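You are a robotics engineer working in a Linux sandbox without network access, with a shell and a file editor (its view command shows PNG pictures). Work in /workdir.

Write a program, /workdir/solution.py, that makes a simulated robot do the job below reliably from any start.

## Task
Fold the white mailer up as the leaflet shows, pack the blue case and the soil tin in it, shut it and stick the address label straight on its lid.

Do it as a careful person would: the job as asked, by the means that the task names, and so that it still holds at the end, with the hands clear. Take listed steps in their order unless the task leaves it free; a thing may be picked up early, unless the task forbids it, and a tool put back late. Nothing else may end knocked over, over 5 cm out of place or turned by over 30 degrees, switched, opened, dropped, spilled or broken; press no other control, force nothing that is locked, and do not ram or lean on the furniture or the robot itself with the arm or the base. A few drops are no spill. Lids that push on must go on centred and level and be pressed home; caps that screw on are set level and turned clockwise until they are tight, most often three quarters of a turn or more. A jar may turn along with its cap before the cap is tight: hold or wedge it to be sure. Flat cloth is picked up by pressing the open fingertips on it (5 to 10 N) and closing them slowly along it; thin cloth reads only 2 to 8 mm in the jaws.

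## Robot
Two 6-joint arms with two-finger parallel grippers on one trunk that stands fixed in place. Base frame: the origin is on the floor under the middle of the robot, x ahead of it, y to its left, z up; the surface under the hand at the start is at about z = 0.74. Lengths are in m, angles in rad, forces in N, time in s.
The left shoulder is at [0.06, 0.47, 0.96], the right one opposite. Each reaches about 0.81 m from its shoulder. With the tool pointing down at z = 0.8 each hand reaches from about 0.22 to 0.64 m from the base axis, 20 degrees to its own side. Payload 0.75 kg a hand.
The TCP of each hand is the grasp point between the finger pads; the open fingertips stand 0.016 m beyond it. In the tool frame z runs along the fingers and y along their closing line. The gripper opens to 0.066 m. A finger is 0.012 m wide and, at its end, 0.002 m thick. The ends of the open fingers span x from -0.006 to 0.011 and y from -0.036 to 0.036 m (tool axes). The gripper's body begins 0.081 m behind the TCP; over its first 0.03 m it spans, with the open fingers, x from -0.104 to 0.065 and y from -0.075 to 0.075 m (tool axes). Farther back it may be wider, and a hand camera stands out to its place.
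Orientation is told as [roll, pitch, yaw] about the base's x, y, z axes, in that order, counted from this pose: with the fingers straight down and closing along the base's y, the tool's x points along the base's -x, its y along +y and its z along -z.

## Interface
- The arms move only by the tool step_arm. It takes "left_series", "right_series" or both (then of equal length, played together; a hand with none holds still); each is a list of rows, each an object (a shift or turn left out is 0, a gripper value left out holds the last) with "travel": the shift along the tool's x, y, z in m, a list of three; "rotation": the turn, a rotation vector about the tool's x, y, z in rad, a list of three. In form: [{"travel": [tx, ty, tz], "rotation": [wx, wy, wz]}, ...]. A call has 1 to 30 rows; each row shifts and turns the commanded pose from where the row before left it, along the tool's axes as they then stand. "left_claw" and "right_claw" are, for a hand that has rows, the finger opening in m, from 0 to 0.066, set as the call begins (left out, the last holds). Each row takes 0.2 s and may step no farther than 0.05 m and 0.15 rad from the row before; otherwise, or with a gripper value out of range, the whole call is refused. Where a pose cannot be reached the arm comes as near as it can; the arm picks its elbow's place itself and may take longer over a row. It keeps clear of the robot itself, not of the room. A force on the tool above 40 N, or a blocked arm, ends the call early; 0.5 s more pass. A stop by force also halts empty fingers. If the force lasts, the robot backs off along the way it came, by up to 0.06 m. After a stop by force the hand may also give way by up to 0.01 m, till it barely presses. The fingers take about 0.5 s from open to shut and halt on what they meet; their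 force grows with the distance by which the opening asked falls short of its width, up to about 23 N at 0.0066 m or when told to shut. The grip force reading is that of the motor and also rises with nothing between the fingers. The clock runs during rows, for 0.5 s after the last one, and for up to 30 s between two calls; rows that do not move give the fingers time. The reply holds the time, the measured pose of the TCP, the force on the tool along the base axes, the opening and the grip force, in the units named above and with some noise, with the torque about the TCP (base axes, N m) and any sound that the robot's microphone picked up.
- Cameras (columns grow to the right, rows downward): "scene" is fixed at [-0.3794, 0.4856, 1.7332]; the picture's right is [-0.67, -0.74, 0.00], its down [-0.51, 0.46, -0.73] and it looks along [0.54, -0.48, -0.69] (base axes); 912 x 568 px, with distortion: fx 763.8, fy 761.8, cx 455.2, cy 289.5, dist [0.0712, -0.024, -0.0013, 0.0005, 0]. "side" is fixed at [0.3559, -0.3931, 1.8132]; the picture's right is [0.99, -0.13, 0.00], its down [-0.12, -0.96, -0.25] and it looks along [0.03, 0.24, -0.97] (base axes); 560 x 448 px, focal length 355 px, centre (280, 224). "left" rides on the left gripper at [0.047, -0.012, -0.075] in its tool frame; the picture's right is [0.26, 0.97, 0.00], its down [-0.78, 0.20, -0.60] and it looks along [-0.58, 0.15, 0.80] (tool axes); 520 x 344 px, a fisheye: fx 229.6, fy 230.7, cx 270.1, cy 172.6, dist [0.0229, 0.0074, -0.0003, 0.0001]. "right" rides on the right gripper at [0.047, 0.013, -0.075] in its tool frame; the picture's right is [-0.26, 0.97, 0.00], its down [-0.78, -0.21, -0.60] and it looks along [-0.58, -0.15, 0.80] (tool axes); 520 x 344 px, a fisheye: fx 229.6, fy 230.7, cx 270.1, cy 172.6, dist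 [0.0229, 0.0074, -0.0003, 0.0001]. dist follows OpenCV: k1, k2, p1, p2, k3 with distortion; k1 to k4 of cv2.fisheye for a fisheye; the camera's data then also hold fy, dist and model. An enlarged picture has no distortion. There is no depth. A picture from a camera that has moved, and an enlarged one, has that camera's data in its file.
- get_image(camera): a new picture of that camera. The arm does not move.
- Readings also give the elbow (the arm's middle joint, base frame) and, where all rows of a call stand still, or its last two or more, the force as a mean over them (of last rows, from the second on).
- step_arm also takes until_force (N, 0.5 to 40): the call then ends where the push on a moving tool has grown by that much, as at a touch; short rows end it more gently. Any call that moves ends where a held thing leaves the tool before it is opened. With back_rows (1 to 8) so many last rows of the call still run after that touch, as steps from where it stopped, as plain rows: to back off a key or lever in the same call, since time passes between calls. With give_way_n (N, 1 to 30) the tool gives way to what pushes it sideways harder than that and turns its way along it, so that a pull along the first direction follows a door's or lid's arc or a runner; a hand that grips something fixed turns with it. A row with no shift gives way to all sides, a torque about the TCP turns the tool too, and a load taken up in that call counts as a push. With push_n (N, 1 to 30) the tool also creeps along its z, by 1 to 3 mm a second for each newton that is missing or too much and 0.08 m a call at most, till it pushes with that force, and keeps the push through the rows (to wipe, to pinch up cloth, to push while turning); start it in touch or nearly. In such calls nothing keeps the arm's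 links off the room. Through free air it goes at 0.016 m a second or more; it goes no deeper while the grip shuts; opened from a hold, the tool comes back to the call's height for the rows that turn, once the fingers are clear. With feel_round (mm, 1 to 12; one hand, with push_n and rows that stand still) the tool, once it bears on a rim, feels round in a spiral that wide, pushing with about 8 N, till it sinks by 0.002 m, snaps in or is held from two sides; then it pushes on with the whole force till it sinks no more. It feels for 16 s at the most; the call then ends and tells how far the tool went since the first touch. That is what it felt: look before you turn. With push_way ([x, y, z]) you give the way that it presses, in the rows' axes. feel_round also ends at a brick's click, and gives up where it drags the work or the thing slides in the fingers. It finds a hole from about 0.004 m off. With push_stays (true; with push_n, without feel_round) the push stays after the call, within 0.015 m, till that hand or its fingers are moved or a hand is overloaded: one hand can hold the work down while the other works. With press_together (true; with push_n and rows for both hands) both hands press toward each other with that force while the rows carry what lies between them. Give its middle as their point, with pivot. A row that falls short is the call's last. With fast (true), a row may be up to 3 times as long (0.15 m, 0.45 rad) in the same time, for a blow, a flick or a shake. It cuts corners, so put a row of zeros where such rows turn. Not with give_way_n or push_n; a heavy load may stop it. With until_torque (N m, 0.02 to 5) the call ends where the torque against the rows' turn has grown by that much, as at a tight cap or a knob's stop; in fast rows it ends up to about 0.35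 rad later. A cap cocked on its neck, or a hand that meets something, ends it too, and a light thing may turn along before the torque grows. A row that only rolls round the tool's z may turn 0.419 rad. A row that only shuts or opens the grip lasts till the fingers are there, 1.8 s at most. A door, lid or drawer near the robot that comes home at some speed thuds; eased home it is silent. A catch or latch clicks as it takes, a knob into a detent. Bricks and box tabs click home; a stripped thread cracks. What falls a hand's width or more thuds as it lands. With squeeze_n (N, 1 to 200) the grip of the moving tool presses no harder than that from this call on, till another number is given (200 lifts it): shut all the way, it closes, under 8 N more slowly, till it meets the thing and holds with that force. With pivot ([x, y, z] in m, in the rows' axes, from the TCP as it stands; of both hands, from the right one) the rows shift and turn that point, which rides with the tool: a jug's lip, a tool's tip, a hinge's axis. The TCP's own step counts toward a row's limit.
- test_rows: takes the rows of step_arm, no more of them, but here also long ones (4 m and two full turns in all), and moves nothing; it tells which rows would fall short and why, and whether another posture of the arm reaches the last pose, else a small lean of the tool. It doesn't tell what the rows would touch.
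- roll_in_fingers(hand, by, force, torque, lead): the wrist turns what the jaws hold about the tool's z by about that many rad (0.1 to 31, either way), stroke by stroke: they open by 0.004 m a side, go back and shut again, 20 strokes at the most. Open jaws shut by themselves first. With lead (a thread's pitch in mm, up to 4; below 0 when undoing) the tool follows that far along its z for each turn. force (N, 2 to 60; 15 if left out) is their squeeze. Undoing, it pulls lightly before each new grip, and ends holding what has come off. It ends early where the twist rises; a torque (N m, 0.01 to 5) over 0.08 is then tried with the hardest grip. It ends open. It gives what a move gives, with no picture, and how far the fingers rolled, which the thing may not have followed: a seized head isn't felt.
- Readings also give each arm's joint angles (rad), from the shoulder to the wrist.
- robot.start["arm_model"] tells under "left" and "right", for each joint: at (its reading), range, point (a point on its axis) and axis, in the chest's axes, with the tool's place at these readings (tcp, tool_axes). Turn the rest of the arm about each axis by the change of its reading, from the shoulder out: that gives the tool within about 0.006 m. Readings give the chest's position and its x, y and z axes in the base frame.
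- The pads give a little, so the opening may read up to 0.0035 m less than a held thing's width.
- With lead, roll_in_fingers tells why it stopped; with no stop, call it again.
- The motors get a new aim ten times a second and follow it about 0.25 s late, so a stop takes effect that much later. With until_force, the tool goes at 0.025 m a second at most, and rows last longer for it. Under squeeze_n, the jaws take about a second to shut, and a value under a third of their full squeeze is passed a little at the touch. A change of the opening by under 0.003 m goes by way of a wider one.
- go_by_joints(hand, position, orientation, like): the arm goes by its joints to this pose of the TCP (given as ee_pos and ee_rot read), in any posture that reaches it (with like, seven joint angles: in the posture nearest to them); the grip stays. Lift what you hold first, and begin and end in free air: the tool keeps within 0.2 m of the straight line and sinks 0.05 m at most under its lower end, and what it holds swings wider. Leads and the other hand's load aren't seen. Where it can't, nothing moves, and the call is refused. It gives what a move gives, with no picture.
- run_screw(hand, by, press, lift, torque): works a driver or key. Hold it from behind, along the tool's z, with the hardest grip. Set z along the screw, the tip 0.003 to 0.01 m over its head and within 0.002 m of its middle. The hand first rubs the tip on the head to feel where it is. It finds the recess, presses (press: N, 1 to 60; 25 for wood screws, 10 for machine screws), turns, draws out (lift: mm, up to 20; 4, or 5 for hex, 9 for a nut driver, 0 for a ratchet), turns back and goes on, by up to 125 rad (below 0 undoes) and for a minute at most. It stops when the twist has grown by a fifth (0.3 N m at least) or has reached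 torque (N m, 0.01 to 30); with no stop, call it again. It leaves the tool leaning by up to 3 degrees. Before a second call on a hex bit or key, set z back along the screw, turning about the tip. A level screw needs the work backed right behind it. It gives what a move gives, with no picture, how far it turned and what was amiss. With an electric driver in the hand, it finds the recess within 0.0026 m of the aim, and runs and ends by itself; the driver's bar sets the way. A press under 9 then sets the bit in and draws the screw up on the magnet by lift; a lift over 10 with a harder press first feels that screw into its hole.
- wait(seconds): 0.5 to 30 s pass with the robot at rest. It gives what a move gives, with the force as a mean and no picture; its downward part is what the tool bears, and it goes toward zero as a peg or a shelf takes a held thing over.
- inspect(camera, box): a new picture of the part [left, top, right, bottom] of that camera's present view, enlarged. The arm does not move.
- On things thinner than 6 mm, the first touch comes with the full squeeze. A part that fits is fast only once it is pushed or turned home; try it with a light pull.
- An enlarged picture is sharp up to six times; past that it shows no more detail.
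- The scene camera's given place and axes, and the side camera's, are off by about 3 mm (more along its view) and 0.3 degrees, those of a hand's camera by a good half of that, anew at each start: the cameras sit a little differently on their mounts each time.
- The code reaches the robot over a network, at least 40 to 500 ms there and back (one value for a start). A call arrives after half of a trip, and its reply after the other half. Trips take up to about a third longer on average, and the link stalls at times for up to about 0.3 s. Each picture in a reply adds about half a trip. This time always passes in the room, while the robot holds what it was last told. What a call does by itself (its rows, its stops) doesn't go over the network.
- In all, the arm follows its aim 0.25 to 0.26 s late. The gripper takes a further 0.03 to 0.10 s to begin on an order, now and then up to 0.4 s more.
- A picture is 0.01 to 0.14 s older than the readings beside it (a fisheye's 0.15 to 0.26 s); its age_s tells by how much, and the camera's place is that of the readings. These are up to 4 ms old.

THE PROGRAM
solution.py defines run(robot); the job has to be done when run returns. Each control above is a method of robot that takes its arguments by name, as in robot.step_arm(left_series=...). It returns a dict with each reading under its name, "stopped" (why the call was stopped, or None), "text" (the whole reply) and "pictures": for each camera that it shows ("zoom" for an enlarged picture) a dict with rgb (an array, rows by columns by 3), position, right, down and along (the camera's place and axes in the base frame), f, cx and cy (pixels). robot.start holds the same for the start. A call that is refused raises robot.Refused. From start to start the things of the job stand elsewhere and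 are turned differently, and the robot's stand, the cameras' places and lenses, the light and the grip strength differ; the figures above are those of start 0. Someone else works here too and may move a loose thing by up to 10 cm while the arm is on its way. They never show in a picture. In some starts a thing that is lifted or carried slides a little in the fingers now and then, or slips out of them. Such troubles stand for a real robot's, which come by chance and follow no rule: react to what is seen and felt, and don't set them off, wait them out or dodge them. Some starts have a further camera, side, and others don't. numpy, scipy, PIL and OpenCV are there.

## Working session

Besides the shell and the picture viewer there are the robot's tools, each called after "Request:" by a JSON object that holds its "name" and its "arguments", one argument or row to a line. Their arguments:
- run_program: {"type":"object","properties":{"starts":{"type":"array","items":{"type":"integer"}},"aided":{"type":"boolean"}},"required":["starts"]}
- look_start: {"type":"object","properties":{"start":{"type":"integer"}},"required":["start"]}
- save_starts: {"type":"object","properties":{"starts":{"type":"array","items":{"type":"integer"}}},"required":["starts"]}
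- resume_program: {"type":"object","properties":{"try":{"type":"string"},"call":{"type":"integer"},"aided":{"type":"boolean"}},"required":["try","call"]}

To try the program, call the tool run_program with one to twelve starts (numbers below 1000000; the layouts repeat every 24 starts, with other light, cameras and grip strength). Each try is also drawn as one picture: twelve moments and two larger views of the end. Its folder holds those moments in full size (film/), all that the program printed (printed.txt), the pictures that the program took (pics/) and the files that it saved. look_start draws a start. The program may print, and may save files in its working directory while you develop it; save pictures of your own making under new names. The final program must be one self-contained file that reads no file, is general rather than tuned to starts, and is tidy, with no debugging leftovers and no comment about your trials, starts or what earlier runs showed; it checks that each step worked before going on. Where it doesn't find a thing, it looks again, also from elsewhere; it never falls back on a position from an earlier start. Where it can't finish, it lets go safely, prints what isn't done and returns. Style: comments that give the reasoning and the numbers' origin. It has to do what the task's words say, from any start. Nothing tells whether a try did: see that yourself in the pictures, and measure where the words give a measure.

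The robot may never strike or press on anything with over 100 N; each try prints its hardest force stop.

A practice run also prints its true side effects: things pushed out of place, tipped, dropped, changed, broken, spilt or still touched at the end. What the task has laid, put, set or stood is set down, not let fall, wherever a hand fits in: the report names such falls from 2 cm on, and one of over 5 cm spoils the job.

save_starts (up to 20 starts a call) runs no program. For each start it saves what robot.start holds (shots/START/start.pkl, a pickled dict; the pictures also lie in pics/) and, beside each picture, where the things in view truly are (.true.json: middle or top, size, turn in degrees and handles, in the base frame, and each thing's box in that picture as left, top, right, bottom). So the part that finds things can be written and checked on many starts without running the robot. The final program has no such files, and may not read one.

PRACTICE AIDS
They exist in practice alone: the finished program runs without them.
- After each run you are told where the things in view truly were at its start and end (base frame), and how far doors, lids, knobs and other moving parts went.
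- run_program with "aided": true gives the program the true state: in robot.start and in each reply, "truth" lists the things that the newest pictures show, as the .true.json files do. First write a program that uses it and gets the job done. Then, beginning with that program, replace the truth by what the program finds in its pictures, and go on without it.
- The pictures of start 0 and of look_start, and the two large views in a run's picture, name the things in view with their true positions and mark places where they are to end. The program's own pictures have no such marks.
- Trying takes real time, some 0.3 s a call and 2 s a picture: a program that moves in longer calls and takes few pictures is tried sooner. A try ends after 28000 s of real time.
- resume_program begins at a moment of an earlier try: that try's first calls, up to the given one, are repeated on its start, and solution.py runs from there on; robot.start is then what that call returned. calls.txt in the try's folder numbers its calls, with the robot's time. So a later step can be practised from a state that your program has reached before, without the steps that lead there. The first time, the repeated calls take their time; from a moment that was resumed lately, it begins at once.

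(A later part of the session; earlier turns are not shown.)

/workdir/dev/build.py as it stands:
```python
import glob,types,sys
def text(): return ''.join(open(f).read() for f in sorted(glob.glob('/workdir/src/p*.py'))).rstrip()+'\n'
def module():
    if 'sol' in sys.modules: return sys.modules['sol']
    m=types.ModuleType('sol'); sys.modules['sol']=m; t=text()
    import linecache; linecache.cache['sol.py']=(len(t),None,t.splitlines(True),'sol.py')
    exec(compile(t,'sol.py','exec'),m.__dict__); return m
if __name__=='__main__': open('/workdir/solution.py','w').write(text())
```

```bash
cd /workdir; cat src/p8*.py src/p9*.py; cat dev/hook.py
```

```text
# ---------------------------------------------------------------------------------------------
# Planning: no one place suits all steps, so the mailer is slid to where the next ones fit
# ---------------------------------------------------------------------------------------------

# The places considered: x, y and yaw, in steps of 10 mm and 10 degrees.
PLACES = grid(np.arange(250, 491, 10), np.arange(-200, 201, 10), np.arange(-180, 180, 10))
LATTICE = (25, 41, 36)
FLOOR_CORNERS = grid([-85, 85], [-45, 45], [0])


class Rehearsal(Rig):
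    """Goes through moves without the robot, and notes the poses and the room that they take."""

    def __init__(self, rig):
        vars(self).update(vars(rig), frame=Pose(), attempt=0)
        self.hands = {s: copy.copy(hand) for s, hand in rig.hands.items()}
        self.case, self.tin = copy.copy(rig.case), copy.copy(rig.tin)
        self.mailer = rig.mailer.but(dict(x=0, y=0, yaw=0))
        self.poses, self.solids = {}, [self.mailer.points()]

    def follow(self, paths, times, **options):
        for (hand, _, claw, *_), path in paths.items():
            hand = self.hands[hand.side]
            hand.goal, hand.gap = path[-1], hand.gap if claw is None else claw
            for pose in path:
                # Poses within about 15 mm and 10 degrees of each other count as one.
                key = (hand.side, *np.rint(pose.p / 15), *np.rint(5 * pose.R.ravel()))
                if key not in self.poses:
                    self.poses[key] = (hand, pose)
                    self.solids.append(pose(gripper_points(hand.gap)))

    def fly(self, hand, pose, claw=None):
        self.follow({hand.to(claw=claw): stack([pose])}, None)

    def arrive(self, *moves, within=0, **options):
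        self.go(*moves, **options)

    def where(self, hand):
        return self.goal(hand)

    def skip(self, *args, **options):
        pass

    look = wait = require = skip

    def fits(self, places):
        """For each place of the mailer: is all that was noted in reach and clear of other things?"""
        frames = flat(*np.transpose(places))
        good = self.ground.table[self.ground.cell(frames(FLOOR_CORNERS))].all(1)
        for hand, pose in self.poses.values():
            good[good] = hand.leeway(frames[good] @ pose) > 0
        solids = np.vstack(self.solids)
        solids = np.maximum(solids[solids[:, 2].argsort()], (-np.inf, -np.inf, 0))
        lowest = solids[np.unique(np.rint(solids[:, :2] / 8), axis=0, return_index=True)[1]]
        for part in range(20):
            good[good] = self.ground.above(frames[good](lowest[part::20])).min(1) >= 0
        return good


def place_of(rig):
    return np.array([rig.mailer["x"], rig.mailer["y"], wrap(rig.mailer["yaw"])])


def shift_to(rig, places):
    return wrap(places - place_of(rig), np.array([1e4, 1e4, 360]))


def rehearse(rig, step):
    trials = [Rehearsal(rig) for _ in step.ways]
    for trial, way in zip(trials, step.ways):
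        way(trial)
    return trials


def best_place(rig, steps, good):
    """Of the good places, that which suits the longest run of the steps, with 20 mm to spare if it can."""
    scores = []
    for step in steps:
        trials = rehearse(rig, step)
        fits = np.array([trial.fits(PLACES[good]) for trial in trials])
        if not fits.any():
            break
        rig, good[good] = trials[fits.sum(1).argmax()], fits.any(0)
        spare = distance_transform_edt(good.reshape(LATTICE), sampling=(10, 10, 14)).ravel()
        scores.append(np.minimum(spare, 20) + 0.02 * spare)
    if not scores:
        raise Stuck(f"there is no room to {steps[0].name}")
    return PLACES[np.argmax(10 * (scores[0] > 0) * len(scores) + sum(scores))]


def handles(rig):
    """The ways to take hold of the mailer: one hand grips what stands up, or else two press on it."""
    mailer, grips = rig.mailer, []
    for s in SIDES if mailer["lid"] < 12 else ():
        if mailer["outer", s] > 80:
            grips.append(side_grip(rig, s, forward=15).poses[0])
        elif mailer["outer", s] < 12 and mailer["back ear", s] > 68 and mailer["back"] < 60:
            place = on(rig, ("back ear", s), (127.5 * s, 90, 1.5)).p
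            grips += [Pose(place, tool(-Z, X, bulk)) for bulk in ((-Y, Y) if mailer["back"] < 12 else (-Y,))]
    if grips:
        return [[hand.to(grip, claw=28)] for grip in grips for hand in rig.hands.values()]
    # Fingertips hold little better than the table does, so they press far out.
    spots = [(89.5 * s, -35, 60) if mailer["outer", s] > 80 else (143 * s, 0, CARD) if mailer["outer", s] < 12
             else (65 * s, 0, CARD) for s in SIDES]
    if mailer["front"] < 5 and mailer["back"] < 5:
        spots += [(0, 262, CARD), (0, 190, CARD), (0, -92, CARD)]
    pairs = []
    for pair in itertools.permutations(np.array(spots), 2):
        out = (pair[0] - pair[1]) * (1, 1, 0)
        if np.linalg.norm(out) > 120:
            along = np.cross(Z, unit(out))
            pairs.append([rig.hands[s].to(fingertip(spot, turn(along, 17 * s) @ tool(-Z, along, s * out), ZERO, 20),
                                          claw=20, push=-10 * Z) for s, spot in zip(SIDES, pair)])
    return pairs


def tolls(rig):
    """For each way to hold the mailer, what it costs to slide it through each place."""
    free = Rehearsal(rig).fits(PLACES).reshape(LATTICE)
    frames, prices = flat(*PLACES.T), []
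    for moves in handles(rig):
        trial = Rehearsal(rig)
        trial.solids = []
        for move in moves:
            trial.fly(move.hand, move.poses[0], move.claw)
            trial.fly(move.hand, move.poses[0] + 60 * Z)
        tips = frames(np.array([move.poses[0].p for move in moves]))
        # The table has to bear the fingertips, and the arms must not cross.
        good = rig.ground.table[rig.ground.cell(tips)].all(1)
        if len(moves) > 1:
            good &= unit(tips[:, 1] - tips[:, 0])[:, 1] > 0.55
        else:
            good &= moves[0].hand.side * tips[:, 0, 1] < 60
        good[good] = trial.fits(PLACES[good])
        # Pressing where the far end of the blank is free to lag behind turns it less well.
        slip = 0.5 * any(0 < move.poses[0].p[1] - 150 < 80 for move in moves)
        prices.append(1 + slip + 30 * ~free + 2 * ~minimum_filter(free, (3, 3, 1)) + 100 * ~good.reshape(LATTICE))
    return np.reshape(prices, (len(prices), -1))


def costs_to(target, prices):
    price, cost = prices.min(0).reshape(LATTICE), np.where((PLACES == target).all(1), 0, np.inf).reshape(LATTICE)
    for _ in range(sum(LATTICE)):
        cost = np.minimum(cost, price + minimum_filter(cost, 3, mode=("nearest", "nearest", "wrap")))
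    return cost.ravel()


def next_leg(rig, prices, cost):
    """The handles and the end of the straight leg, up to 150 mm and 45 degrees, that gains most."""
    here, shifts = place_of(rig), shift_to(rig, PLACES)
    gains = cost < max(cost[np.abs(shifts).sum(1).argmin()], 0.5)
    near = np.flatnonzero(gains & (np.abs(shifts) <= (150, 150, 45)).all(1))
    passed = np.rint((here + shifts[near, None] * np.linspace(0, 1, 12)[:, None] - PLACES[0]) / 10).astype(int)
    passed = np.ravel_multi_index(tuple(np.moveaxis(passed, -1, 0)), LATTICE, mode=("clip", "clip", "wrap"))
    length = np.abs(shifts[near]).max(1) / 10 + 0.01 * np.linalg.norm(shifts[near], axis=1)
    totals = cost[near] + 0.7 * length * prices[:, passed].mean(-1) + prices[:, passed[:, 0]] + 5 * (cost[near] > 0)
    pair, end = np.unravel_index(totals.argmin(), totals.shape)
    return handles(rig)[pair], here + shifts[near[end]]


def slide(rig, moves, end):
    hands = [move.hand for move in moves]
    rig.approach(*[hover(move, 60) for move in moves])
    way = [rig.frame.inverse() @ flat(*(place_of(rig) + share * shift_to(rig, end))) for share in sweep(0, 1, 1 / 6)]
    if len(moves) == 1:
        grasp(rig, *moves)
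        rig.arrive(hands[0].to(*[part @ moves[0].poses[0] + Z for part in way]), step=15, swing=5, within=3)
        let_go(rig, hands[0], back=60)
    else:
        press(rig, *moves)
        drags = []
        for move in moves:
            pose = rig.goal(move.hand)
            shift = (way[-1] @ pose).p - pose.p
            # The table's friction is about half of the push.
            drags.append(move.hand.to(*[part @ pose for part in way],
                                      push=move.push + 5 * shift / max(np.linalg.norm(shift), 10)))
        rig.go(*drags, step=10, swing=4, hold=1)
        # The soft arms fall short, so they go on by as much again, and lift from where they truly are.
        rig.go(*[hand.to(rig.goal(hand) + (rig.goal(hand).p - rig.where(hand).p) * (1, 1, 0)) for hand in hands],
               step=3, hold=1)
        rig.go(*[hand.to(rig.where(hand) + 10 * Z, rig.where(hand) + 60 * Z, push=ZERO) for hand in hands])
    rig.expect(dict(zip(("x", "y", "yaw"), end)))
    rig.look(hands=hands)


def make_room(rig, steps):
    """Returns a way to do the first of the steps, after sliding the mailer if none fits where it lies."""
    trials = dict(zip(steps[0].ways, rehearse(rig, steps[0])))

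    def fitting(place):
        return next((way for way, trial in trials.items() if trial.fits([place])[0]), None)

    if way := fitting(place_of(rig)):
        return way
    prices = tolls(rig)
    # Most steps need the lid to point away from the robot.
    target = best_place(rig, steps, (np.abs(PLACES[:, 2] + 90) <= 40) & (prices.min(0) < 100))
    cost = costs_to(target, prices)
    for leg in range(10):
        slide(rig, *next_leg(rig, prices, cost))
        miss, way = np.abs(shift_to(rig, target) / (7, 7, 3)).max(), fitting(place_of(rig))
        if miss < (2 + 0.3 * leg if way else 0.6):
            rig.withdraw()
            return way or fitting(target)
    raise Setback("the mailer will not slide to its place")


# ---------------------------------------------------------------------------------------------
# The job
# ---------------------------------------------------------------------------------------------

# Where the left hand looks at the blank from (the right one mirrors it): place, fingers, closing
# line and mount. They differ in every joint, so that each joint's reading error can be told apart.
LOOKOUTS = (((330, 170, 150), (0, -0.3, -1), X, -Y), ((430, 120, 130), (0.25, -0.25, -1), Y, -X),
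            ((300, 70, 140), (0.1, 0, -1), Y, X), ((400, 200, 170), (0, -0.8, -0.6), X, Y),
            ((330, 130, 130), (-0.3, 0.25, -1), Y, X), ((400, 30, 130), (0.3, -0.4, -1), Y, X))


def survey(rig):
    """Finds the blank, calibrates arms and cameras on its outline, and maps what stands round it."""
    for hand in rig.hands.values():
        rig.take_aim(hand, rig.parking(hand))
        hand.goal = hand.pose()
        rig.park(hand)
    wide = [rig.picture(name) for name in rig.wide]
    rig.mailer = locate(wide, rig.mailer.but(dict(x=380, y=0)), 260, 180)
    views = [view for view in (rig.zoom(name, rig.mailer.points()) for name in rig.wide) if view]
    fit(views, rig.mailer, dict(x=30, y=30, yaw=10))
    rig.frame = Pose()
    for s, hand in rig.hands.items():
        views.append(rig.picture(hand.name))
        for lookout in LOOKOUTS:
            place, fingers, closing, bulk = np.array(lookout) * (1, -s, 1)
            rig.fly(hand, Pose(place, tool(fingers, closing, bulk)))
            views.append(rig.picture(hand.name))
        wide += [rig.picture(name) for name in rig.wide]        # now the arm hides other things
        rig.park(hand)
    fit(views, rig.mailer, dict(x=10, y=10, yaw=2), (40, 30, 20, 12, 8, 5, 3, 3, 2), calibrate=True)
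    for hand in rig.hands.values():
        found, shown = agreement([view for view in views if view.camera.hand is hand], rig.mailer)
        rig.require(found > max(0.55 * shown, 150), f"the {hand.name} hand's pictures of the blank do not agree")
    views = wide + [view for view in views if view.camera.hand]
    for thing, side in ((rig.case, 1), (rig.label, -1)):
        score, thing.frame = spot(views, thing, (430, -320 * side), 300, thing.frame.p[2])
        rig.require(score > 0.3, f"the {thing.name} is not to be seen")
    rig.tin.frame = rig.case.frame      # it shares the board; a closer look will find it
    rig.ground.carve(views + list(rig.wide.values()), rig.mailer, rig.case, rig.label)
    rig.look()


# `ways` are the choices for what happens at the mailer; `fetch` comes before that, elsewhere.
# Afterwards the `creases` are measured, `check` looks at the loose things, and `done` judges.
Step = namedtuple("Step", "name ways done creases fetch check", defaults=((), None, None))


def steps_of_job():
    def bend(name, ways, least, *creases):
        return Step(name, ways, lambda rig: all(rig.mailer[crease] > least for crease in creases), creases)

    def pack(name):
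        def with_thing(function):
            return lambda rig: function(rig, getattr(rig, name))
        return Step(f"pack the {name}", [with_thing(set_down)], with_thing(lambda rig, thing: thing.placed), (),
                    with_thing(pick_up), with_thing(check_packed))

    word, steps, walls = {1: "right", -1: "left"}, [], (("outer", 1), ("outer", -1))
    for s in SIDES:
        steps += [bend(f"lift the {word[s]} back ear", [partial(prise, side=h, flap=BACK_EAR[s], slant=12) for h in (s, -s)],
                       4, ("back ear", s)),
                  bend(f"lift the {word[s]} side wall", [partial(prise, side=s, flap=INNER[s])], 4, ("inner", s)),
                  bend(f"fold the {word[s]} back ear", [partial(fold_back_ear, s=s)], 68, ("back ear", s))]
    steps += [bend("lift the front wall", [partial(prise, side=s, flap=FRONT[s], pinch=12) for s in (-1, 1)], 4, "front"),
              bend("fold the front wall", [partial(fold_front, s=s) for s in (-1, 1)], 74, "front")]
    steps += [bend(f"fold the {word[s]} front ear", [partial(fold_front_ear, s=s)], 68, ("front ear", s)) for s in (-1, 1)]
    return steps + [
        Step("roll one side wall", [partial(roll_first, s=s) for s in SIDES], lambda rig: len(open_sides(rig)) < 2,
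             ("back", *walls)),
        Step("roll the other side wall", [roll_second], lambda rig: not open_sides(rig), walls),
        pack("case"), pack("tin"),
        bend("crease the tuck flap", [crease_tuck], 40, "tuck"),
        bend("crease the wings", [crease_wings], 88, ("wing", 1), ("wing", -1)),
        bend("crease the lid", [crease_lid], 12, "lid"),
        bend("shut the lid", [shut], 84, "lid"),
        Step("square the walls", [square_up], lambda rig: rig.squared, ("lid",)),
        Step("stick the label on", [lay_label], lambda rig: rig.label.placed, (), fetch_label, check_labelled),
        Step("wipe the label down", [wipe_label], lambda rig: rig.wiped, ("lid",))]


def put_back(rig):
    hand, thing, taken, _ = rig.load
    pose = rig.frame.inverse() @ taken
    rig.fly(hand, pose + 35 * Z)
    press(rig, hand.to(pose, push=-2 * Z))
    rig.load = None
    let_go(rig, hand, min(hand.gap + 16, 66))


def back_off(rig, trouble):
    """Gets the hands free of the card after a setback."""
    if rig.load and (isinstance(trouble, Slipped) or rig.load.hand.gap < rig.load.thing.size[2] - 1):
        under = rig.load.hand.pose().p * (1, 1, 0)
        if rig.load.thing is not rig.label:
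            rig.load.thing.frame = Pose(under + support(rig, under) * Z, rig.load.thing.frame.R)
        rig.load = None
    for hand in rig.hands.values():
        hand.goal, loaded = hand.pose(), rig.load and rig.load.hand is hand
        if cKDTree(rig.mailer.points()).query(hand.goal.p)[0] < 50 or hand.goal.p[2] < 60:
            with suppress(Setback):
                let_go(rig, hand, None if loaded else min(hand.gap + 14, 66), 55)
    if rig.load and rig.load.thing is not rig.label:
        put_back(rig)
    for hand in rig.hands.values():
        rig.fly(hand, rig.frame.inverse() @ rig.parking(hand))


def review(rig, step):
    rig.look(*step.creases)
    if step.check and not rig.load:
        step.check(rig)
        rig.withdraw()


def work(rig, steps):
    """Takes the first step that isn't done, until none is left or one has failed too often."""
    tries = Counter()
    while todo := [step for step in steps if not step.done(rig)]:
        step = todo[0]
        rig.attempt = tries[step.name]
        tries[step.name] += 1
        if rig.attempt == 5:
            raise Stuck(f"five tries did not {step.name}")
        try:
            way = step.ways[0] if rig.load else make_room(rig, todo)
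            if step.fetch and not rig.load:
                step.fetch(rig)
            way(rig)
            rig.withdraw()
            review(rig, step)
        except Setback as trouble:
            print(f"Trying again to {step.name}: {trouble}.")
            for mend in (partial(back_off, rig, trouble), partial(review, rig, step)):
                with suppress(Setback):
                    mend()


def run(robot):
    rig, steps = Rig(robot), steps_of_job()
    try:
        for last in (False, False, True):
            try:
                survey(rig)
                break
            except Setback as trouble:
                if last:
                    raise Stuck(trouble)
        work(rig, steps)
    except Stuck as trouble:
        print(f"Giving up: {trouble}. Not done: {', '.join(step.name for step in steps if not step.done(rig))}.")
    with suppress(Setback):
        if rig.load:
            put_back(rig)
        for hand in rig.hands.values():
            rig.park(hand)
"""dev only: runs src with logging, checkpoints and optional truth correction"""
import sys,pickle,time,glob,traceback,os; sys.path.insert(0,'/workdir/dev')
import build; S=build.module()
import numpy as np, cv2
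np.set_printoptions(suppress=True,precision=1,linewidth=200)
NAMES={'back wall':'back','front wall':'front','lid':'lid','tuck flap':'tuck','lid tuck flap':'tuck'}
for w,s in (('right',1),('left',-1)):
    for a,b in (('outer wall','outer'),('wall top','rim'),('inner wall','inner'),('back ear','back ear'),('front ear','front ear'),('lid wing','wing')): NAMES[f'{w} {a}']=(b,s)
def short(k): return {'back':'BW','front':'FW','lid':'L','tuck':'T'}.get(k,k) if isinstance(k,str) else 'rl'[k[1]<0]+{'outer':'O','rim':'R','inner':'I','back ear':'BE','front ear':'FE','wing':'W'}[k[0]]
def getstate(v):
    d={k:getattr(v,k) for k in('camera','shake','lens','told','q') if hasattr(v,k)}; d['png']=cv2.imencode('.png',v.rgb,[cv2.IMWRITE_PNG_COMPRESSION,1])[1]; return d
def setstate(v,d):
    S.View.__init__(v,dict(position=[0,0,0],right=S.X,down=S.Y,along=S.Z,rgb=cv2.imdecode(d.pop('png'),1)),S.Camera()); v.__dict__.update(d)
S.View.__getstate__=getstate; S.View.__setstate__=setstate
S.Rig.__getstate__=lambda r:{k:v for k,v in r.__dict__.items() if k!='robot'}
def I(v): return ' '.join(str(int(round(x))) for x in v)
class Spy:
    def __init__(s,robot,n=0):
        s.r=robot; s.start=robot.start; s.Refused=robot.Refused; s.n=n; s.T={}; s.things={}; s.rig=None; s.t=robot.start.get('t',0); s.f=open('trace.txt','w'); s.shown={}; s.take(robot.start); s.views=[]; s.pics=0
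    def take(s,r):
        for t in r.get('truth',[]):
            n=t['name']
            if 'now' in t and n.startswith('white mailer '): s.T[NAMES.get(n[13:],n)]=(t['now'],s.n)
            s.things[n]=dict(t,n=s.n)
    def place(s):
        T=s.things; m=T.get('white mailer')
        if not m: return None
        P=[(0,0)];W=[m['centre'][:2]]
        for n,p in(('left outer wall',(-93,0)),('right outer wall',(93,0)),('front wall',(0,-59)),('back wall',(0,59))):
            t=T.get('white mailer '+n)
            if t and t['n']==m['n']: P.append(p);W.append(t['pivot'][:2])
        P=np.array(P)@[1,1j];W=np.array(W)@[1e3,1e3j]
        e=((W-W.mean())*np.conj(P-P.mean())).sum()+4000*np.exp(1j*np.radians(m['yaw']));e/=abs(e);o=W.mean()-e*P.mean()
        return np.array([o.real,o.imag,np.degrees(np.angle(e))])
    def log(s,x,show=False):
        s.f.write(x+'\n'); s.f.flush()
        if show: print(x)
    def __getattr__(s,name):
        fn=getattr(s.r,name)
        def call(**k):
            where=[f'{f.name}:{f.lineno}' for f in traceback.extract_stack() if f.filename=='sol.py' and f.name not in('run','work','play','follow','go','<lambda>','<listcomp>','<genexpr>','picture','zoom')]
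            try: r=fn(**k)
            except s.Refused as e: s.log(f'-- REFUSED {name} {where} {e}',True); raise
            s.n+=1; s.take(r); s.t=r.get('t',s.t)
            if name in('get_image','inspect'): s.pics+=1; s.log(f'{s.n} {name} {k["camera"]}'); return r
            o=f'{s.n} t{s.t:.0f} '+'>'.join(where[-3:]); g=s.rig
            if g:
                for h in g.hands.values():
                    if h.name+'_series' in k or k.get('hand')==h.name or np.abs(h.push).sum():
                        h.read(r); p=g.where(h).p; o+=f' |{h.name[0]} {I(p)} e {I(p-g.goal(h).p)} F {I(g.frame.R.T@r[h.name+"_wrist_force"])} g{h.gap:.1f}'
            p=s.place(); o+=' ||'
            if p is not None and (np.abs(p-s.shown.get('p',0))>(1.5,1.5,.8)).any(): s.shown['p']=p; o+=f' box {I(p)}'
            if p is not None and s.things['white mailer']['tilt']: o+=f' tilt{s.things["white mailer"]["tilt"]}'
            for c,(v,n) in s.T.items():
                if abs(v-s.shown.get(c,0))>1.5: s.shown[c]=v; o+=f' {short(c)}={v:.0f}'
            s.log(o)
            for l in r['text'].split('\n'):
                if l and not l.startswith(('t:','left_','right_','chest','left joints','right joints')): s.log('   >> '+l[:200])
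            return r
        return call
class Done(Exception): pass
def run(robot,trust=False,tries=3,upto=None,resume=None,start=None,until=1e9,before=None):
    open('sol.py','w').write(build.text()); spy=Spy(robot,resume[1] if resume else 0); count={}
    R=S.Rig; init,look,picture,zoom,find,room,fit,backoff=R.__init__,R.look,R.picture,R.zoom,S.find,S.make_room,S.fit,S.back_off
    def _init(r,robot): init(r,robot); spy.rig=r
    def keep(f):
        def g(r,*a):
            v=f(r,*a)
            if v: v.n=spy.n; spy.views.append(v)
            return v
        return g
    def dump(kind,**k): pickle.dump(dict(k,views=spy.views,T=spy.T,place=spy.place(),things=spy.things,n=spy.n),open(f'{kind}{spy.n}.pkl','wb'))
    def _look(r,*creases,**k):
        spy.views=[]; prior=r.mailer; t0=time.process_time(); err=None
        try: look(r,*creases,**k)
        except S.Setback as e: err=e
        dump('look',prior=prior,creases=creases,got=r.mailer,hands=k.get('hands'))
        p=spy.place(); o=f'   LOOK {I(S.place_of(r))}'+(' FAILED' if err else ''); fix={}
        if p is not None:
            d=S.wrap(S.place_of(r)-p,np.array([1e4,1e4,360])); o+=f' err {d}'
            if err or (np.abs(d)>(9,9,3)).any(): fix.update(zip(('x','y','yaw'),p))
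        for c in creases:
            o+=f' {short(c)}={r.mailer[c]:.0f}'
            if c in spy.T:
                v,n=spy.T[c]; o+=f'({v:.0f}{"?" if n<spy.n-3 else ""})'
                if abs(v-r.mailer[c])>5 and n>=spy.n-3: fix[c]=v
        a,b=S.agreement(spy.views,r.mailer); o+=f' agree {a:.0f}/{b} cpu {time.process_time()-t0:.1f}'
        spy.log(o+(' WRONG' if fix else ''),bool(fix))
        if trust: r.expect(fix); r.frame=r.mailer.frame()
        elif err: raise err
    def _find(r,thing,*a,**k):
        spy.views=[]; prior=thing.frame; err=None
        try: find(r,thing,*a,**k)
        except S.Setback as e: err=e
        dump('find',prior=prior,thing=thing,mailer=r.mailer); t=spy.things.get(thing.name); o=f'   FIND {thing.name} {thing.frame.p}'+(' FAILED' if err else ''); bad=err
        if t:
            c=1e3*np.array(t['centre'])-S.TABLE-thing.size[2]/2*S.Z; d=thing.frame.p-c; o+=f' err {d} yaw {S.wrap(np.degrees(np.arctan2(thing.frame.R[1,0],thing.frame.R[0,0]))-t["yaw"],180):.0f}'; bad=err or np.abs(d).max()>9
            if trust and bad: thing.frame=S.flat(c[0],c[1],t['yaw'])+min((0,3,8,75),key=lambda z:abs(z-c[2]))*S.Z; err=None
        spy.log(o,bool(bad))
        if err: raise err
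    def _fit(views,shape,*a,**k):
        out=fit(views,shape,*a,**k)
        if k.get('calibrate'): spy.log('   CAL '+' '.join(f'{h.name} {np.degrees(h.offset)}' for h in spy.rig.hands.values()))
        return out
    def ck(r): pickle.dump((r,spy.T,spy.things),open(f'ck{spy.n}.pkl','wb'))
    def _room(r,steps):
        n=steps[0].name; count[n]=count.get(n,0)+1; ck(r)
        spy.log(f'== {spy.n} t{spy.t:.0f} {n}'+(f' #{count[n]}' if count[n]>1 else ''),count[n]>1)
        if count[n]>tries or n==upto or spy.t>until: raise Done(n)
        n0=spy.n; t0=time.process_time(); way=room(r,steps)
        if spy.n>n0: ck(r); spy.log(f'== {spy.n} t{spy.t:.0f} slid to {I(S.place_of(r))} cpu {time.process_time()-t0:.0f}')
        spy.log(f'   way {steps[0].ways.index(way)}'); return way
    def _back(r,e): spy.log(f'   SETBACK {e}'); backoff(r,e)
    R.__init__,R.look,R.picture,R.zoom,S.find,S.make_room,S.fit,S.back_off=_init,_look,keep(picture),keep(zoom),_find,_room,_fit,_back
    try:
        if resume:
            d=resume[0] if '_' in resume[0] else resume[0]+'_*'
            r,spy.T,spy.things=pickle.load(open(glob.glob(f'/workdir/runs/{d}/ck{resume[1]}.pkl')[0],'rb')); r.robot=spy; spy.rig=r
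            if before: before(r)
            def fake(x,robot): x.__dict__.update(r.__dict__); spy.rig=x
            R.__init__=fake; S.survey=lambda r:None
        S.run(spy)
    except Done as e: print('HALT at',e)
    except Exception: spy.log(traceback.format_exc()[-1500:],True)
    spy.log(f'END calls {spy.n} t {spy.t:.0f} pics {spy.pics} '+' '.join(f'{short(c)}={v:.0f}' for c,(v,n) in spy.T.items() if abs(v)>2),True)
```

```bash
cd /workdir; cat src/p7*.py; cat dev/mock.py; cat dev/env.py; cat dev/tr.sh dev/ed.py dev/build.py; nproc; free -g
```

```text
# ---------------------------------------------------------------------------------------------
# Packing, shutting and labelling
# ---------------------------------------------------------------------------------------------

def find(rig, thing, hands=()):
    """Looks for a loose thing where it was last seen, then farther round with all cameras."""
    centre = thing.frame.p
    for span in (60, 180):
        views = [rig.zoom(name, centre + block((-span, span), (-span, span), (0, 20))) for name in rig.wide]
        views = [view for view in views if view] + [rig.picture(hand.name) for hand in hands]
        score, frame = spot(views, thing, centre, span, centre[2])
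        if score > 0.42:
            if thing is not rig.label:
                frame = spot(views, thing, frame.p, 20, support(rig, frame.p))[1]
            thing.frame = frame
            return
    raise Setback(f"the {thing.name} is not to be seen where it was")


def support(rig, place):
    """The height of what lies under a place: the mailer's floor, the board or the table."""
    if (np.abs(rig.mailer.frame().inverse()(place)[:2]) < (85, 58)).all():
        return CARD
    return BOARD if rig.ground.above(place * (1, 1, 0)) < 0 else 0.0


def berth(rig, thing):
    """Where a thing goes in the tray, and tool axes that can put it there.

    The wings and the tuck flap need the 15 mm along the side and front walls. The case lies in
    front, so that the gripper's rail clears the standing lid; over the tin the hand leans forward.
    """
    if thing is rig.case:
        return Pose((0, -18, CARD)), [lean(1, out, closing=Y, bulk=s * X) for out in (20, 10, 30) for s in (-1, 1)]
    return Pose((22, 27, CARD)), [lean(1, 0, forward) for forward in (22, 30)]


def choose_grip(rig, thing):
    """The hand's pose on a thing, and relative to it, that is reached best at both ends of the way."""
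    hand, (target, axes) = rig.hands[1], berth(rig, thing)
    other = cKDTree((rig.tin if thing is rig.case else rig.case).points())
    tray, options = cKDTree(rig.mailer.points()), []
    for R, yaw, tip in itertools.product(axes, range(0, 360, 15 if thing.round else 180), (0, -12, 12, -24, 24)):
        grip = fingertip(5 * Z, R, ZERO, 0)
        # Tipping the jaws sideways is a last resort; the thing then rights itself between them.
        pose = thing.frame @ flat(0, 0, yaw) @ Pose(abs(tip) / 3 * Z, turn(np.cross(R[:, 1], Z), tip)) @ grip
        body = pose(gripper_points(thing.size[1] + 16))
        room = min(other.query(body)[0].min(), tray.query(body)[0].min(), rig.ground.above(pose(GRIPPER)).min(), 10)
        reach = min(hand.leeway(stack([pose, pose + 70 * Z, rig.frame @ target @ grip + 80 * Z])).min(), 20)
        options.append((reach + 10 * min(reach, 0) + 3 * room - abs(tip), pose, grip))
    return max(options, key=lambda option: option[0])[1:]


def pick_up(rig, thing):
    """The right hand takes the case or the tin and brings it beside the tray, low over the table."""
    hand = rig.hands[1]
    for _ in range(4):
        seen, pose = thing.frame.p, rig.frame.inverse() @ choose_grip(rig, thing)[0]
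        rig.fly(hand, pose + 70 * Z, claw=66)
        find(rig, thing, [hand])
        if np.linalg.norm(thing.frame.p - seen) < 15:
            break
    pose, thing.grip = choose_grip(rig, thing)
    pose = rig.frame.inverse() @ pose
    rig.fly(hand, pose + 35 * Z, claw=min(thing.size[1] + (8 if thing.frame.p[2] == CARD else 24), 66))
    rig.arrive(hand.to())
    rig.go(hand.to(pose), step=12, hold=1)
    rig.go(hand.to(claw=0), hold=4, squeeze=200)
    rig.require(abs(hand.gap + 1.5 - thing.size[1]) < 4, f"the fingers missed the {thing.name}")
    rig.load = Load(hand, thing, hand.goal, hand.goal.inverse()(thing.points()))
    lift(rig, hand, height=30)


def set_down(rig, thing):
    hand, (target, axes) = rig.hands[1], berth(rig, thing)
    pose = target @ (thing.grip or fingertip(5 * Z, axes[0], ZERO, 0))
    rig.approach(hand.to(pose + 80 * Z))
    rig.require(hand.gap > thing.size[1] - 6, f"the {thing.name} has left the fingers")
    press(rig, hand.to(pose, push=-2 * Z))
    rig.load, thing.frame = None, rig.frame @ target
    rig.go(hand.to(claw=thing.size[1] + 6, push=ZERO), hold=3)
    lift(rig, hand, height=80)


def check_packed(rig, thing):
    if thing.frame.p[2] == CARD:
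        hand = rig.hands[1]
        rig.fly(hand, Pose((30, -10, 130), lean(1, 10, 20, bulk=Y)), claw=66)
        find(rig, thing, [hand])
        target = berth(rig, thing)[0]
        thing.placed = (np.abs((rig.frame.inverse() @ thing.frame).p - target.p) < (18, 9, 1)).all()


def crease_tuck(rig):
    """The right hand grips the tuck flap from the side and twists it to 110 degrees."""
    hand, holder, first = rig.hands[1], side_grip(rig, -1, forward=15), rig.mailer["tuck"]

    def at(angle):
        return on(rig, "tuck", (50, 269.5, 1.5), {"tuck": angle}) @ Pose(R=tool(-X, Z, -Y))

    rig.approach(hover(holder, 45), hand.to(at(first).back(60), claw=40), creases=["lid"])
    hold_side(rig, holder)
    grasp(rig, hand.to(at(first)))
    rig.go(hand.to(*[at(a) for a in sweep(first, 110, 7.5)]), swing=8, hold=5)
    rig.go(hand.to(*[at(a) for a in sweep(110, 58, 7.5)]), swing=8)
    rig.expect({"tuck": 54})
    let_go(rig, hand, 24, 70)
    let_go(rig, holder.hand)


def wing_grip(rig, s, angle):
    """From above and outside, so that the hand clears the lid while it turns the wing in."""
    return (on(rig, ("wing", s), (119.5 * s, 192, 1.5), {("wing", s): angle})
            @ Pose(R=tool(polar(-Y, -s * X, 41), Z, -s * X)))


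def crease_wing(rig, s):
    """Twists a wing in as far as the wrist goes, then squeezes it flat on the lid and stays.

    It has to spring back to more than square to slip in beside the side wall. The other hand
    holds the lid meanwhile, and is told the counterpart of the push.
    """
    hand, other, wing = rig.hands[s], rig.hands[-s], ("wing", s)
    if rig.mailer[wing] < 45:
        grasp(rig, hand.to(wing_grip(rig, s, rig.mailer[wing])))
        rig.go(hand.to(*[wing_grip(rig, s, a) for a in sweep(rig.mailer[wing], 108, 7.5)]), swing=8, hold=8)
        rig.go(hand.to(*[wing_grip(rig, s, a) for a in sweep(108, 58, 7.5)]), swing=8)
        rig.expect({wing: 57})
        let_go(rig, hand, 24, 60)
    lid, first = on(rig, "lid", ZERO).R, rig.mailer[wing]

    def axes(yaw):
        return lid @ turn(Y, s * yaw) @ tool(polar(-s * X, -Y, 25), Z, Y)

    def at(angle, gap=42, yaw=12):
        """The front fingertip on the wing's outside; the other finger passes behind the lid."""
        return Pose(on(rig, wing, (112.5 * s, 179, 0), {wing: angle}).p, axes(yaw)) @ Pose(
            -np.sign(axes(yaw)[:, 1] @ lid[:, 2]) * (gap / 2 + 1) * Y)

    def push(poses, force, gap, **options):
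        rig.go(hand.to(*poses, claw=gap, push=-s * force * X), other.to(push=0.8 * s * force * X), ramp=True, **options)

    rig.fly(hand, at(first) + (45 * s, 0, 15), claw=42)
    rig.arrive(hand.to(at(first) + 10 * s * X))
    push([at(a) for a in (first, *sweep(first, 120, 12))], 5, 42, step=7)
    push([at(130, 30, 6)], 5, 30, hold=1)
    push([at(142, 22, 6)], 3, 22, hold=1)
    push([Pose(on(rig, "lid", (52 * s, 179, 4.5)).p, axes(0))], 0, 0, hold=4)
    rig.require(hand.gap > 3.5, "the wing slipped from the fingers")
    rig.expect({wing: 172})
    rig.wait(2)


def crease_wings(rig):
    hands = rig.hands
    grips = {s: wing_grip(rig, s, rig.mailer["wing", s]) for s in SIDES}
    rig.approach(*[hands[s].to(grips[s].back(60), claw=40) for s in SIDES])
    grasp(rig, hands[-1].to(grips[-1]))
    crease_wing(rig, 1)
    if rig.mailer["wing", -1] >= 45:
        let_go(rig, hands[-1], 24, 60)
    crease_wing(rig, -1)
    # The jaws open wide and forward, for the wings spring out between them.
    front = on(rig, "lid", ZERO).R[:, 2]
    rig.go(*[hand.to(rig.goal(hand) + 22 * front, claw=66, push=ZERO) for hand in hands.values()], hold=2)
    rig.expect({("wing", s): 98 for s in SIDES})
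    rig.go(*[hand.to(rig.goal(hand) + 48 * s * X, rig.goal(hand) + (100 * s, 0, 30)) for s, hand in hands.items()], step=20)


def behind_lid(rig, angle, height, off=0):
    """The left fingertips on the lid's outside, `height` above its crease, coming from the left."""
    return Pose(on(rig, "lid", (-32, 117 + height, -off), {"lid": angle}).p, tool((0.72, -0.2, -0.66), (0, -0.85, 0.5), Z))


def crease_lid(rig):
    """A first bend softens the lid's crease, which would otherwise push the tray about."""
    hand, first = rig.hands[-1], rig.mailer["lid"]
    holder = rig.hands[1].to(fingertip((89.5, 10, 60), lean(1, 40, closing=Y, bulk=X), ZERO, 20), claw=20, push=-10 * Z)
    rig.approach(hand.to(behind_lid(rig, first, 50, 30), claw=0), hover(holder, 40))
    press(rig, holder)
    for angle in sweep(first, 50, 25):
        force = 4 * on(rig, "lid", ZERO, {"lid": angle}).R[:, 2]
        rig.go(hand.to(behind_lid(rig, angle, 50), push=force), holder.hand.to(push=holder.push - 0.7 * force * Y),
               step=6, ramp=True)
    rig.go(hand.to(behind_lid(rig, 20, 50, 15), push=ZERO), holder.hand.to(push=holder.push), step=10, ramp=True)
    rig.expect({"lid": 22})
    rig.go(holder.hand.to(rig.goal(holder.hand) + (10, 0, 15), rig.goal(holder.hand) + (60, 0, 50), push=ZERO))


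def shut(rig):
    """The right fingertips steer the tuck flap, and by it the lid, in behind the front wall.

    The left ones follow the lid near its crease, keep the tray from sliding and press it home.
    """
    hand, other = rig.hands[1], rig.hands[-1]
    first, rest = rig.mailer["lid"], rig.mailer["tuck"]

    def flap(lid, tuck):
        return on(rig, "tuck", (-15, 271.5, -2), {"lid": lid, "tuck": tuck}).p

    def force(lid, tuck):
        """The push that balances both creases, at 5.8 N mm per degree of elastic bend."""
        levers = [flap(lid, tuck) - on(rig, name, (0, y, 1.5), {"lid": lid}).p for name, y in (("lid", 117), ("tuck", 231.5))]
        moments = 5.8 * np.array([0.6 * min(lid - first, 9 + 0.42 * lid), tuck - rest])
        return np.r_[0, np.linalg.solve([(-lever[2], lever[1]) for lever in levers], moments)]

    def axes(forward):
        return lean(1, 22 - 0.4 * forward, forward)

    rig.approach(hand.to(Pose(flap(first, rest) + 40 * Z, axes(5)), claw=0),
                 other.to(behind_lid(rig, first, 25) + (-20, 25, 50), claw=0))
    rig.arrive(hand.to(Pose(flap(first, rest) + 8 * Z, axes(5))), other.to(behind_lid(rig, first, 25, 8)))
    # Each stage: angles of lid and tuck flap to pass through, the right hand's lean, the left one's push.
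    for path, forward, backing in (([(first, rest), (first + 8, 62), (first + 14, 75)], 10, 1), ([(48, 88), (54, 97)], 18, 3),
                                   ([(62, 101)], 25, 4), ([(70, 101)], 25, 5), ([(76, 100)], 25, 5)):
        path = [(max(lid, first), max(tuck, rest)) for lid, tuck in path]
        inward = on(rig, "lid", ZERO, {"lid": path[-1][0]}).R[:, 2]
        rig.go(hand.to(*[Pose(flap(*angles), axes(forward)) for angles in path], push=force(*path[-1])),
               other.to(*[behind_lid(rig, lid, 25, 5) for lid, _ in path], push=backing * (inward - 0.3 * Y)),
               step=6, ramp=True)
        rig.expect(dict(zip(("lid", "tuck"), path[-1])))
    start = rig.goal(hand)
    rig.go(hand.to(start + (0, -15, 3), start + (0, -35, 25), push=ZERO),
           other.to(behind_lid(rig, 80, 25), push=(0, -2, -12)), ramp=True, step=8)
    rig.expect({"lid": 98, "tuck": 82})
    rig.go(other.to(rig.goal(other) + (-60, 0, 80), push=ZERO), hand.to(rig.goal(hand) + (40, 0, 50)))


def square_up(rig):
    """Front and back still lean out by 6 degrees. Pushed upright, they stay by the ears' friction."""
    def at(s, y, z=45):
        return Pose((0, -s * y, z), lean(1, 22, 8) if s > 0 else lean(-1, 28, -10, bulk=Y))

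    hands = rig.hands
    rig.approach(*[hand.to(at(s, 85, 100), claw=0) for s, hand in hands.items()])
    rig.arrive(*[hand.to(at(s, 80)) for s, hand in hands.items()])
    rig.go(*[hand.to(at(s, 67), push=8 * s * Y) for s, hand in hands.items()], step=2, hold=4, ramp=True)
    rig.expect({"front": 90, "back": 89, "lid": 93, "tuck": 87})
    rig.go(*[hand.to(at(s, 85, 47), push=ZERO) for s, hand in hands.items()], step=5, ramp=True)
    lift(rig, *hands.values(), height=55)
    rig.squared = True


# The left hand takes the label by the near left corner of the end that stands over the feeder,
# with one finger under it. The fingers point along its width, 30 degrees down.
LABEL_GRIP = Pose((-22, -37, -2), tool(polar(polar(X, Y, 3), -Z, 30), Z, Y))
LID_TOP = 59.5


def fetch_label(rig):
    hand, label = rig.hands[-1], rig.label

    def at(x=0, y=0, z=0):
        return rig.frame.inverse() @ label.frame @ (LABEL_GRIP + (x, y, z))

    for _ in range(4):
        seen = label.frame.p
        rig.fly(hand, at(-40, 0, 45), claw=22)
        find(rig, label, [hand])
        if np.linalg.norm(label.frame.p - seen) < 15:
            break
    rig.arrive(hand.to(at(-40, 0, 45), at(-35)))
    rig.go(hand.to(at()), step=10, hold=1)
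    rig.go(hand.to(claw=0), hold=4, squeeze=200)
    rig.load = Load(hand, label, hand.goal, LABEL_GRIP.inverse()(block((-35, 35), (-43, 43), (-40, 0))))
    rig.go(hand.to(at(0, -10, 10)), step=4)         # peeled toward the free end
    rig.go(hand.to(at(0, -20, 60)), step=8)


def lay_label(rig):
    """The label hangs at 38 degrees. Its low edge touches first, and the hand unrolls it from there."""
    hand = rig.hands[-1]
    holder = rig.hands[1].to(Pose((22, 0, LID_TOP), lean(1, 20, 5)), claw=0, push=-4 * Z)

    def at(x, y, z):
        return LABEL_GRIP + (x + 4, y - 2, z + 2 + LID_TOP)

    rig.approach(hand.to(at(11, 0, 65)), holder.hand.to(holder.poses[0] + (70, 0, 60), claw=0))
    rig.arrive(hand.to(at(11, 0, 50)))
    rig.go(hand.to(at(11, 0, 36), at(6, 0, 25), at(2.5, 0, 15), at(0, 0, 6)), step=4, hold=1)
    rig.go(hover(holder, 40))
    press(rig, holder)
    rig.load = None
    rig.go(hand.to(at(0, 0, 8), claw=10), hold=2)
    rig.go(hand.to(at(-10, -6, 8), at(-30, -15, 12), at(-60, -15, 40)), step=8)
    lift(rig, holder.hand, height=50)


def check_labelled(rig):
    """The label is as white as the lid; its print shows that it lies there."""
    area = rig.frame(grid(np.arange(-30, 30), np.arange(-38, 38), [LID_TOP]))
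    view = rig.zoom("scene", area)
    white = view.sample(area, view.white)[0]
    rig.label.placed = np.mean(white < 0.7 * np.nanpercentile(white, 80)) > 0.04


def wipe_label(rig):
    """Opening the pressed fingers wipes outward from the middle, and does not drag the mailer."""
    hand = rig.hands[-1]
    lanes = [Pose((0, y, LID_TOP), lean(-1, 0, 8)) for y in (0, 12, 24, 36, -12, -24, -36)]
    rig.approach(hand.to(lanes[0] + 40 * Z, claw=0))
    for lane in lanes:
        rig.go(hand.to(lane + 8 * Z, claw=0), hold=2)
        rig.go(hand.to(lane, push=-4 * Z), step=4, hold=1)
        rig.go(hand.to(claw=66), hold=2)
        rig.go(hand.to(lane + 10 * Z, push=ZERO))
    lift(rig, hand, height=40)
    rig.wiped = True
"""kinematic dry run: python errors, times and clearances"""
import sys; sys.path.insert(0,'/workdir/dev')
from plan_test import *
import traceback
k=int(sys.argv[1]); r=fake(k); st=r.robot.start
class M:
    class Refused(Exception): pass
    start=st; t=0; n=0; pics=0; worst={}
    P={h.name:h.told@Pose(-TIP) for h in r.hands.values()}; G=dict(left=66,right=66)
    def reply(s):
        s.n+=1; o=dict(stopped=None,text='')
        for h,p in s.P.items(): o.update({h+'_ee_pos':(p.p+TABLE)/1e3,h+'_ee_rot':Rotation.from_matrix(p.R@DOWN).as_euler('xyz'),h+'_finger_gap':s.G[h]/1e3,h+'_joint angles':[0]*7})
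        return o
    def wait(s,seconds): s.t+=seconds+.3; return s.reply()
    def go_by_joints(s,hand,position,orientation,like): s.t+=2; s.P[hand]=Pose(1e3*np.array(position)-TABLE,Rotation.from_euler('xyz',orientation).as_matrix()@DOWN); return s.reply()
    def step_arm(s,**k):
        n=len(k.get('left_series') or k['right_series']); s.t+=.2*n+.9
        where='>'.join(f'{f.name}:{f.lineno}' for f in traceback.extract_stack() if f.filename=='sol.py' and f.name not in('run','work','play','follow','go','<lambda>'))
        for i in range(n):
            for h in s.P:
                if h+'_series' in k:
                    row=k[h+'_series'][i]; assert np.linalg.norm(row['travel'])<.05 and np.linalg.norm(row['rotation'])<.15,where
                    s.P[h]=s.P[h]@Pose(1e3*np.array(row['travel']),rotation(row['rotation'])); s.G[h]=1e3*k.get(h+'_claw',s.G[h]/1e3)
            C={h:(s.P[h]@Pose(TIP))(gripper_points(s.G[h])) for h in s.P}; nb=len(GRIPPER); m=cKDTree(r.mailer.points())
            d=dict(hands=cKDTree(C['left']).query(C['right'],distance_upper_bound=30)[0].min())
            for h in C:
                if h+'_series' in k:
                    d[h+' body-card']=m.query(C[h][-nb:],distance_upper_bound=30)[0].min(); d[h+' body-ground']=r.ground.above(C[h][-nb:]).min()+6
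                    if 'fly' in where: d[h+' fly']=min(m.query(C[h],distance_upper_bound=30)[0].min(),r.ground.above(C[h]).min()+6)
            for a,v in d.items():
                if v<12: s.worst[where,a]=min(v,s.worst.get((where,a),99))
        return s.reply()
m=r.robot=M()
for h in r.hands.values(): h.lag[:]=0; h.lag_doubt[:]=0
Hand.learn=lambda h:None; S.STIFFNESS=S.STIFFNESS*1e3
def look(x,*c,hands=()): m.pics+=1+len(hands); x.frame=x.mailer.frame()
def fnd(x,t,hands=()): m.pics+=3
Rig.look=look; Rig.require=lambda *a:None; S.find=fnd
def cl(x): x.label.placed=True
S.check_labelled=cl
room=S.make_room
def mr(x,steps):
    print(f'{m.n} t{m.t:.0f} pics {m.pics} {steps[0].name}',place_of(x))
    for (w,a),v in m.worst.items(): print('      ',w,a,round(v))
    m.worst.clear(); return room(x,steps)
S.make_room=mr
for h in r.hands.values(): r.park(h)
S.work(r,S.steps_of_job())
for h in r.hands.values(): r.park(h)
print(m.n,m.t,m.pics,m.worst)
import sys,pickle,json,time,glob,os; sys.path.insert(0,'/workdir/dev')
import build; S=build.module(); globals().update({k:v for k,v in S.__dict__.items() if k[0]!='_'})
np.set_printoptions(suppress=True,precision=1,linewidth=200)
def overlay(view,shape,reach=3,size=None):
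    im=view.rgb[...,::-1].copy(); m=match(view,shape,shape.frames(),reach)
    if len(m.points):
        for u,f,o in zip(view.pixels(m.points),m.found,m.open):
            if abs(u).max()<3000: cv2.circle(im,tuple(np.rint(u*4).astype(int).tolist()),6,(0,0,255) if f else (0,255,255) if o else (255,128,0),-1,shift=2)
    return im
def sheet(ims,path='/tmp/a.png',cols=3,size=(520,344)):
    ims=[cv2.resize(i,size,interpolation=cv2.INTER_AREA) for i in ims]; ims+=[np.zeros_like(ims[0])]*(-len(ims)%cols)
    cv2.imwrite(path,np.vstack([np.hstack(ims[i:i+cols]) for i in range(0,len(ims),cols)]))
#!/bin/bash
# tr.sh run from to : trace lines between two calls
f=$(ls -d /workdir/runs/$1*|head -1)/trace.txt
awk -v a=$2 -v b=$3 '{ if ($1 ~ /^[0-9]+$/) n=$1+0; if (n>=a && n<=b) print }' $f | grep -v "get_image\|inspect" | sed -E 's/[a-z_]+:[0-9]+>([a-z_]+:[0-9]+>[a-z_]+:[0-9]+ )/\1/; s/ \|\|$//' | cut -c1-${4:-190}
import glob
def sub(p,*pairs):
    p=glob.glob('/workdir/src/'+p+'*')[0] if '/' not in p else p; s=open(p).read()
    for a,b in zip(pairs[::2],pairs[1::2]):
        assert s.count(a)==1,(p,a,s.count(a)); s=s.replace(a,b)
    open(p,'w').write(s)
def cut(p,a,b,new):
    "replace from the start of a up to the start of b (None: the end)"
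    p=glob.glob('/workdir/src/'+p+'*')[0]; s=open(p).read(); assert s.count(a)==1,(a,s.count(a)); i=s.index(a); j=len(s) if b is None else s.index(b,i+1)
    open(p,'w').write(s[:i]+new+s[j:])
import glob,types,sys
def text(): return ''.join(open(f).read() for f in sorted(glob.glob('/workdir/src/p*.py'))).rstrip()+'\n'
def module():
    if 'sol' in sys.modules: return sys.modules['sol']
    m=types.ModuleType('sol'); sys.modules['sol']=m; t=text()
    import linecache; linecache.cache['sol.py']=(len(t),None,t.splitlines(True),'sol.py')
    exec(compile(t,'sol.py','exec'),m.__dict__); return m
if __name__=='__main__': open('/workdir/solution.py','w').write(text())
2
               total        used        free      shared  buff/cache   available
Mem:               3           0           3           0           0           3
Swap:              0           0           0
```

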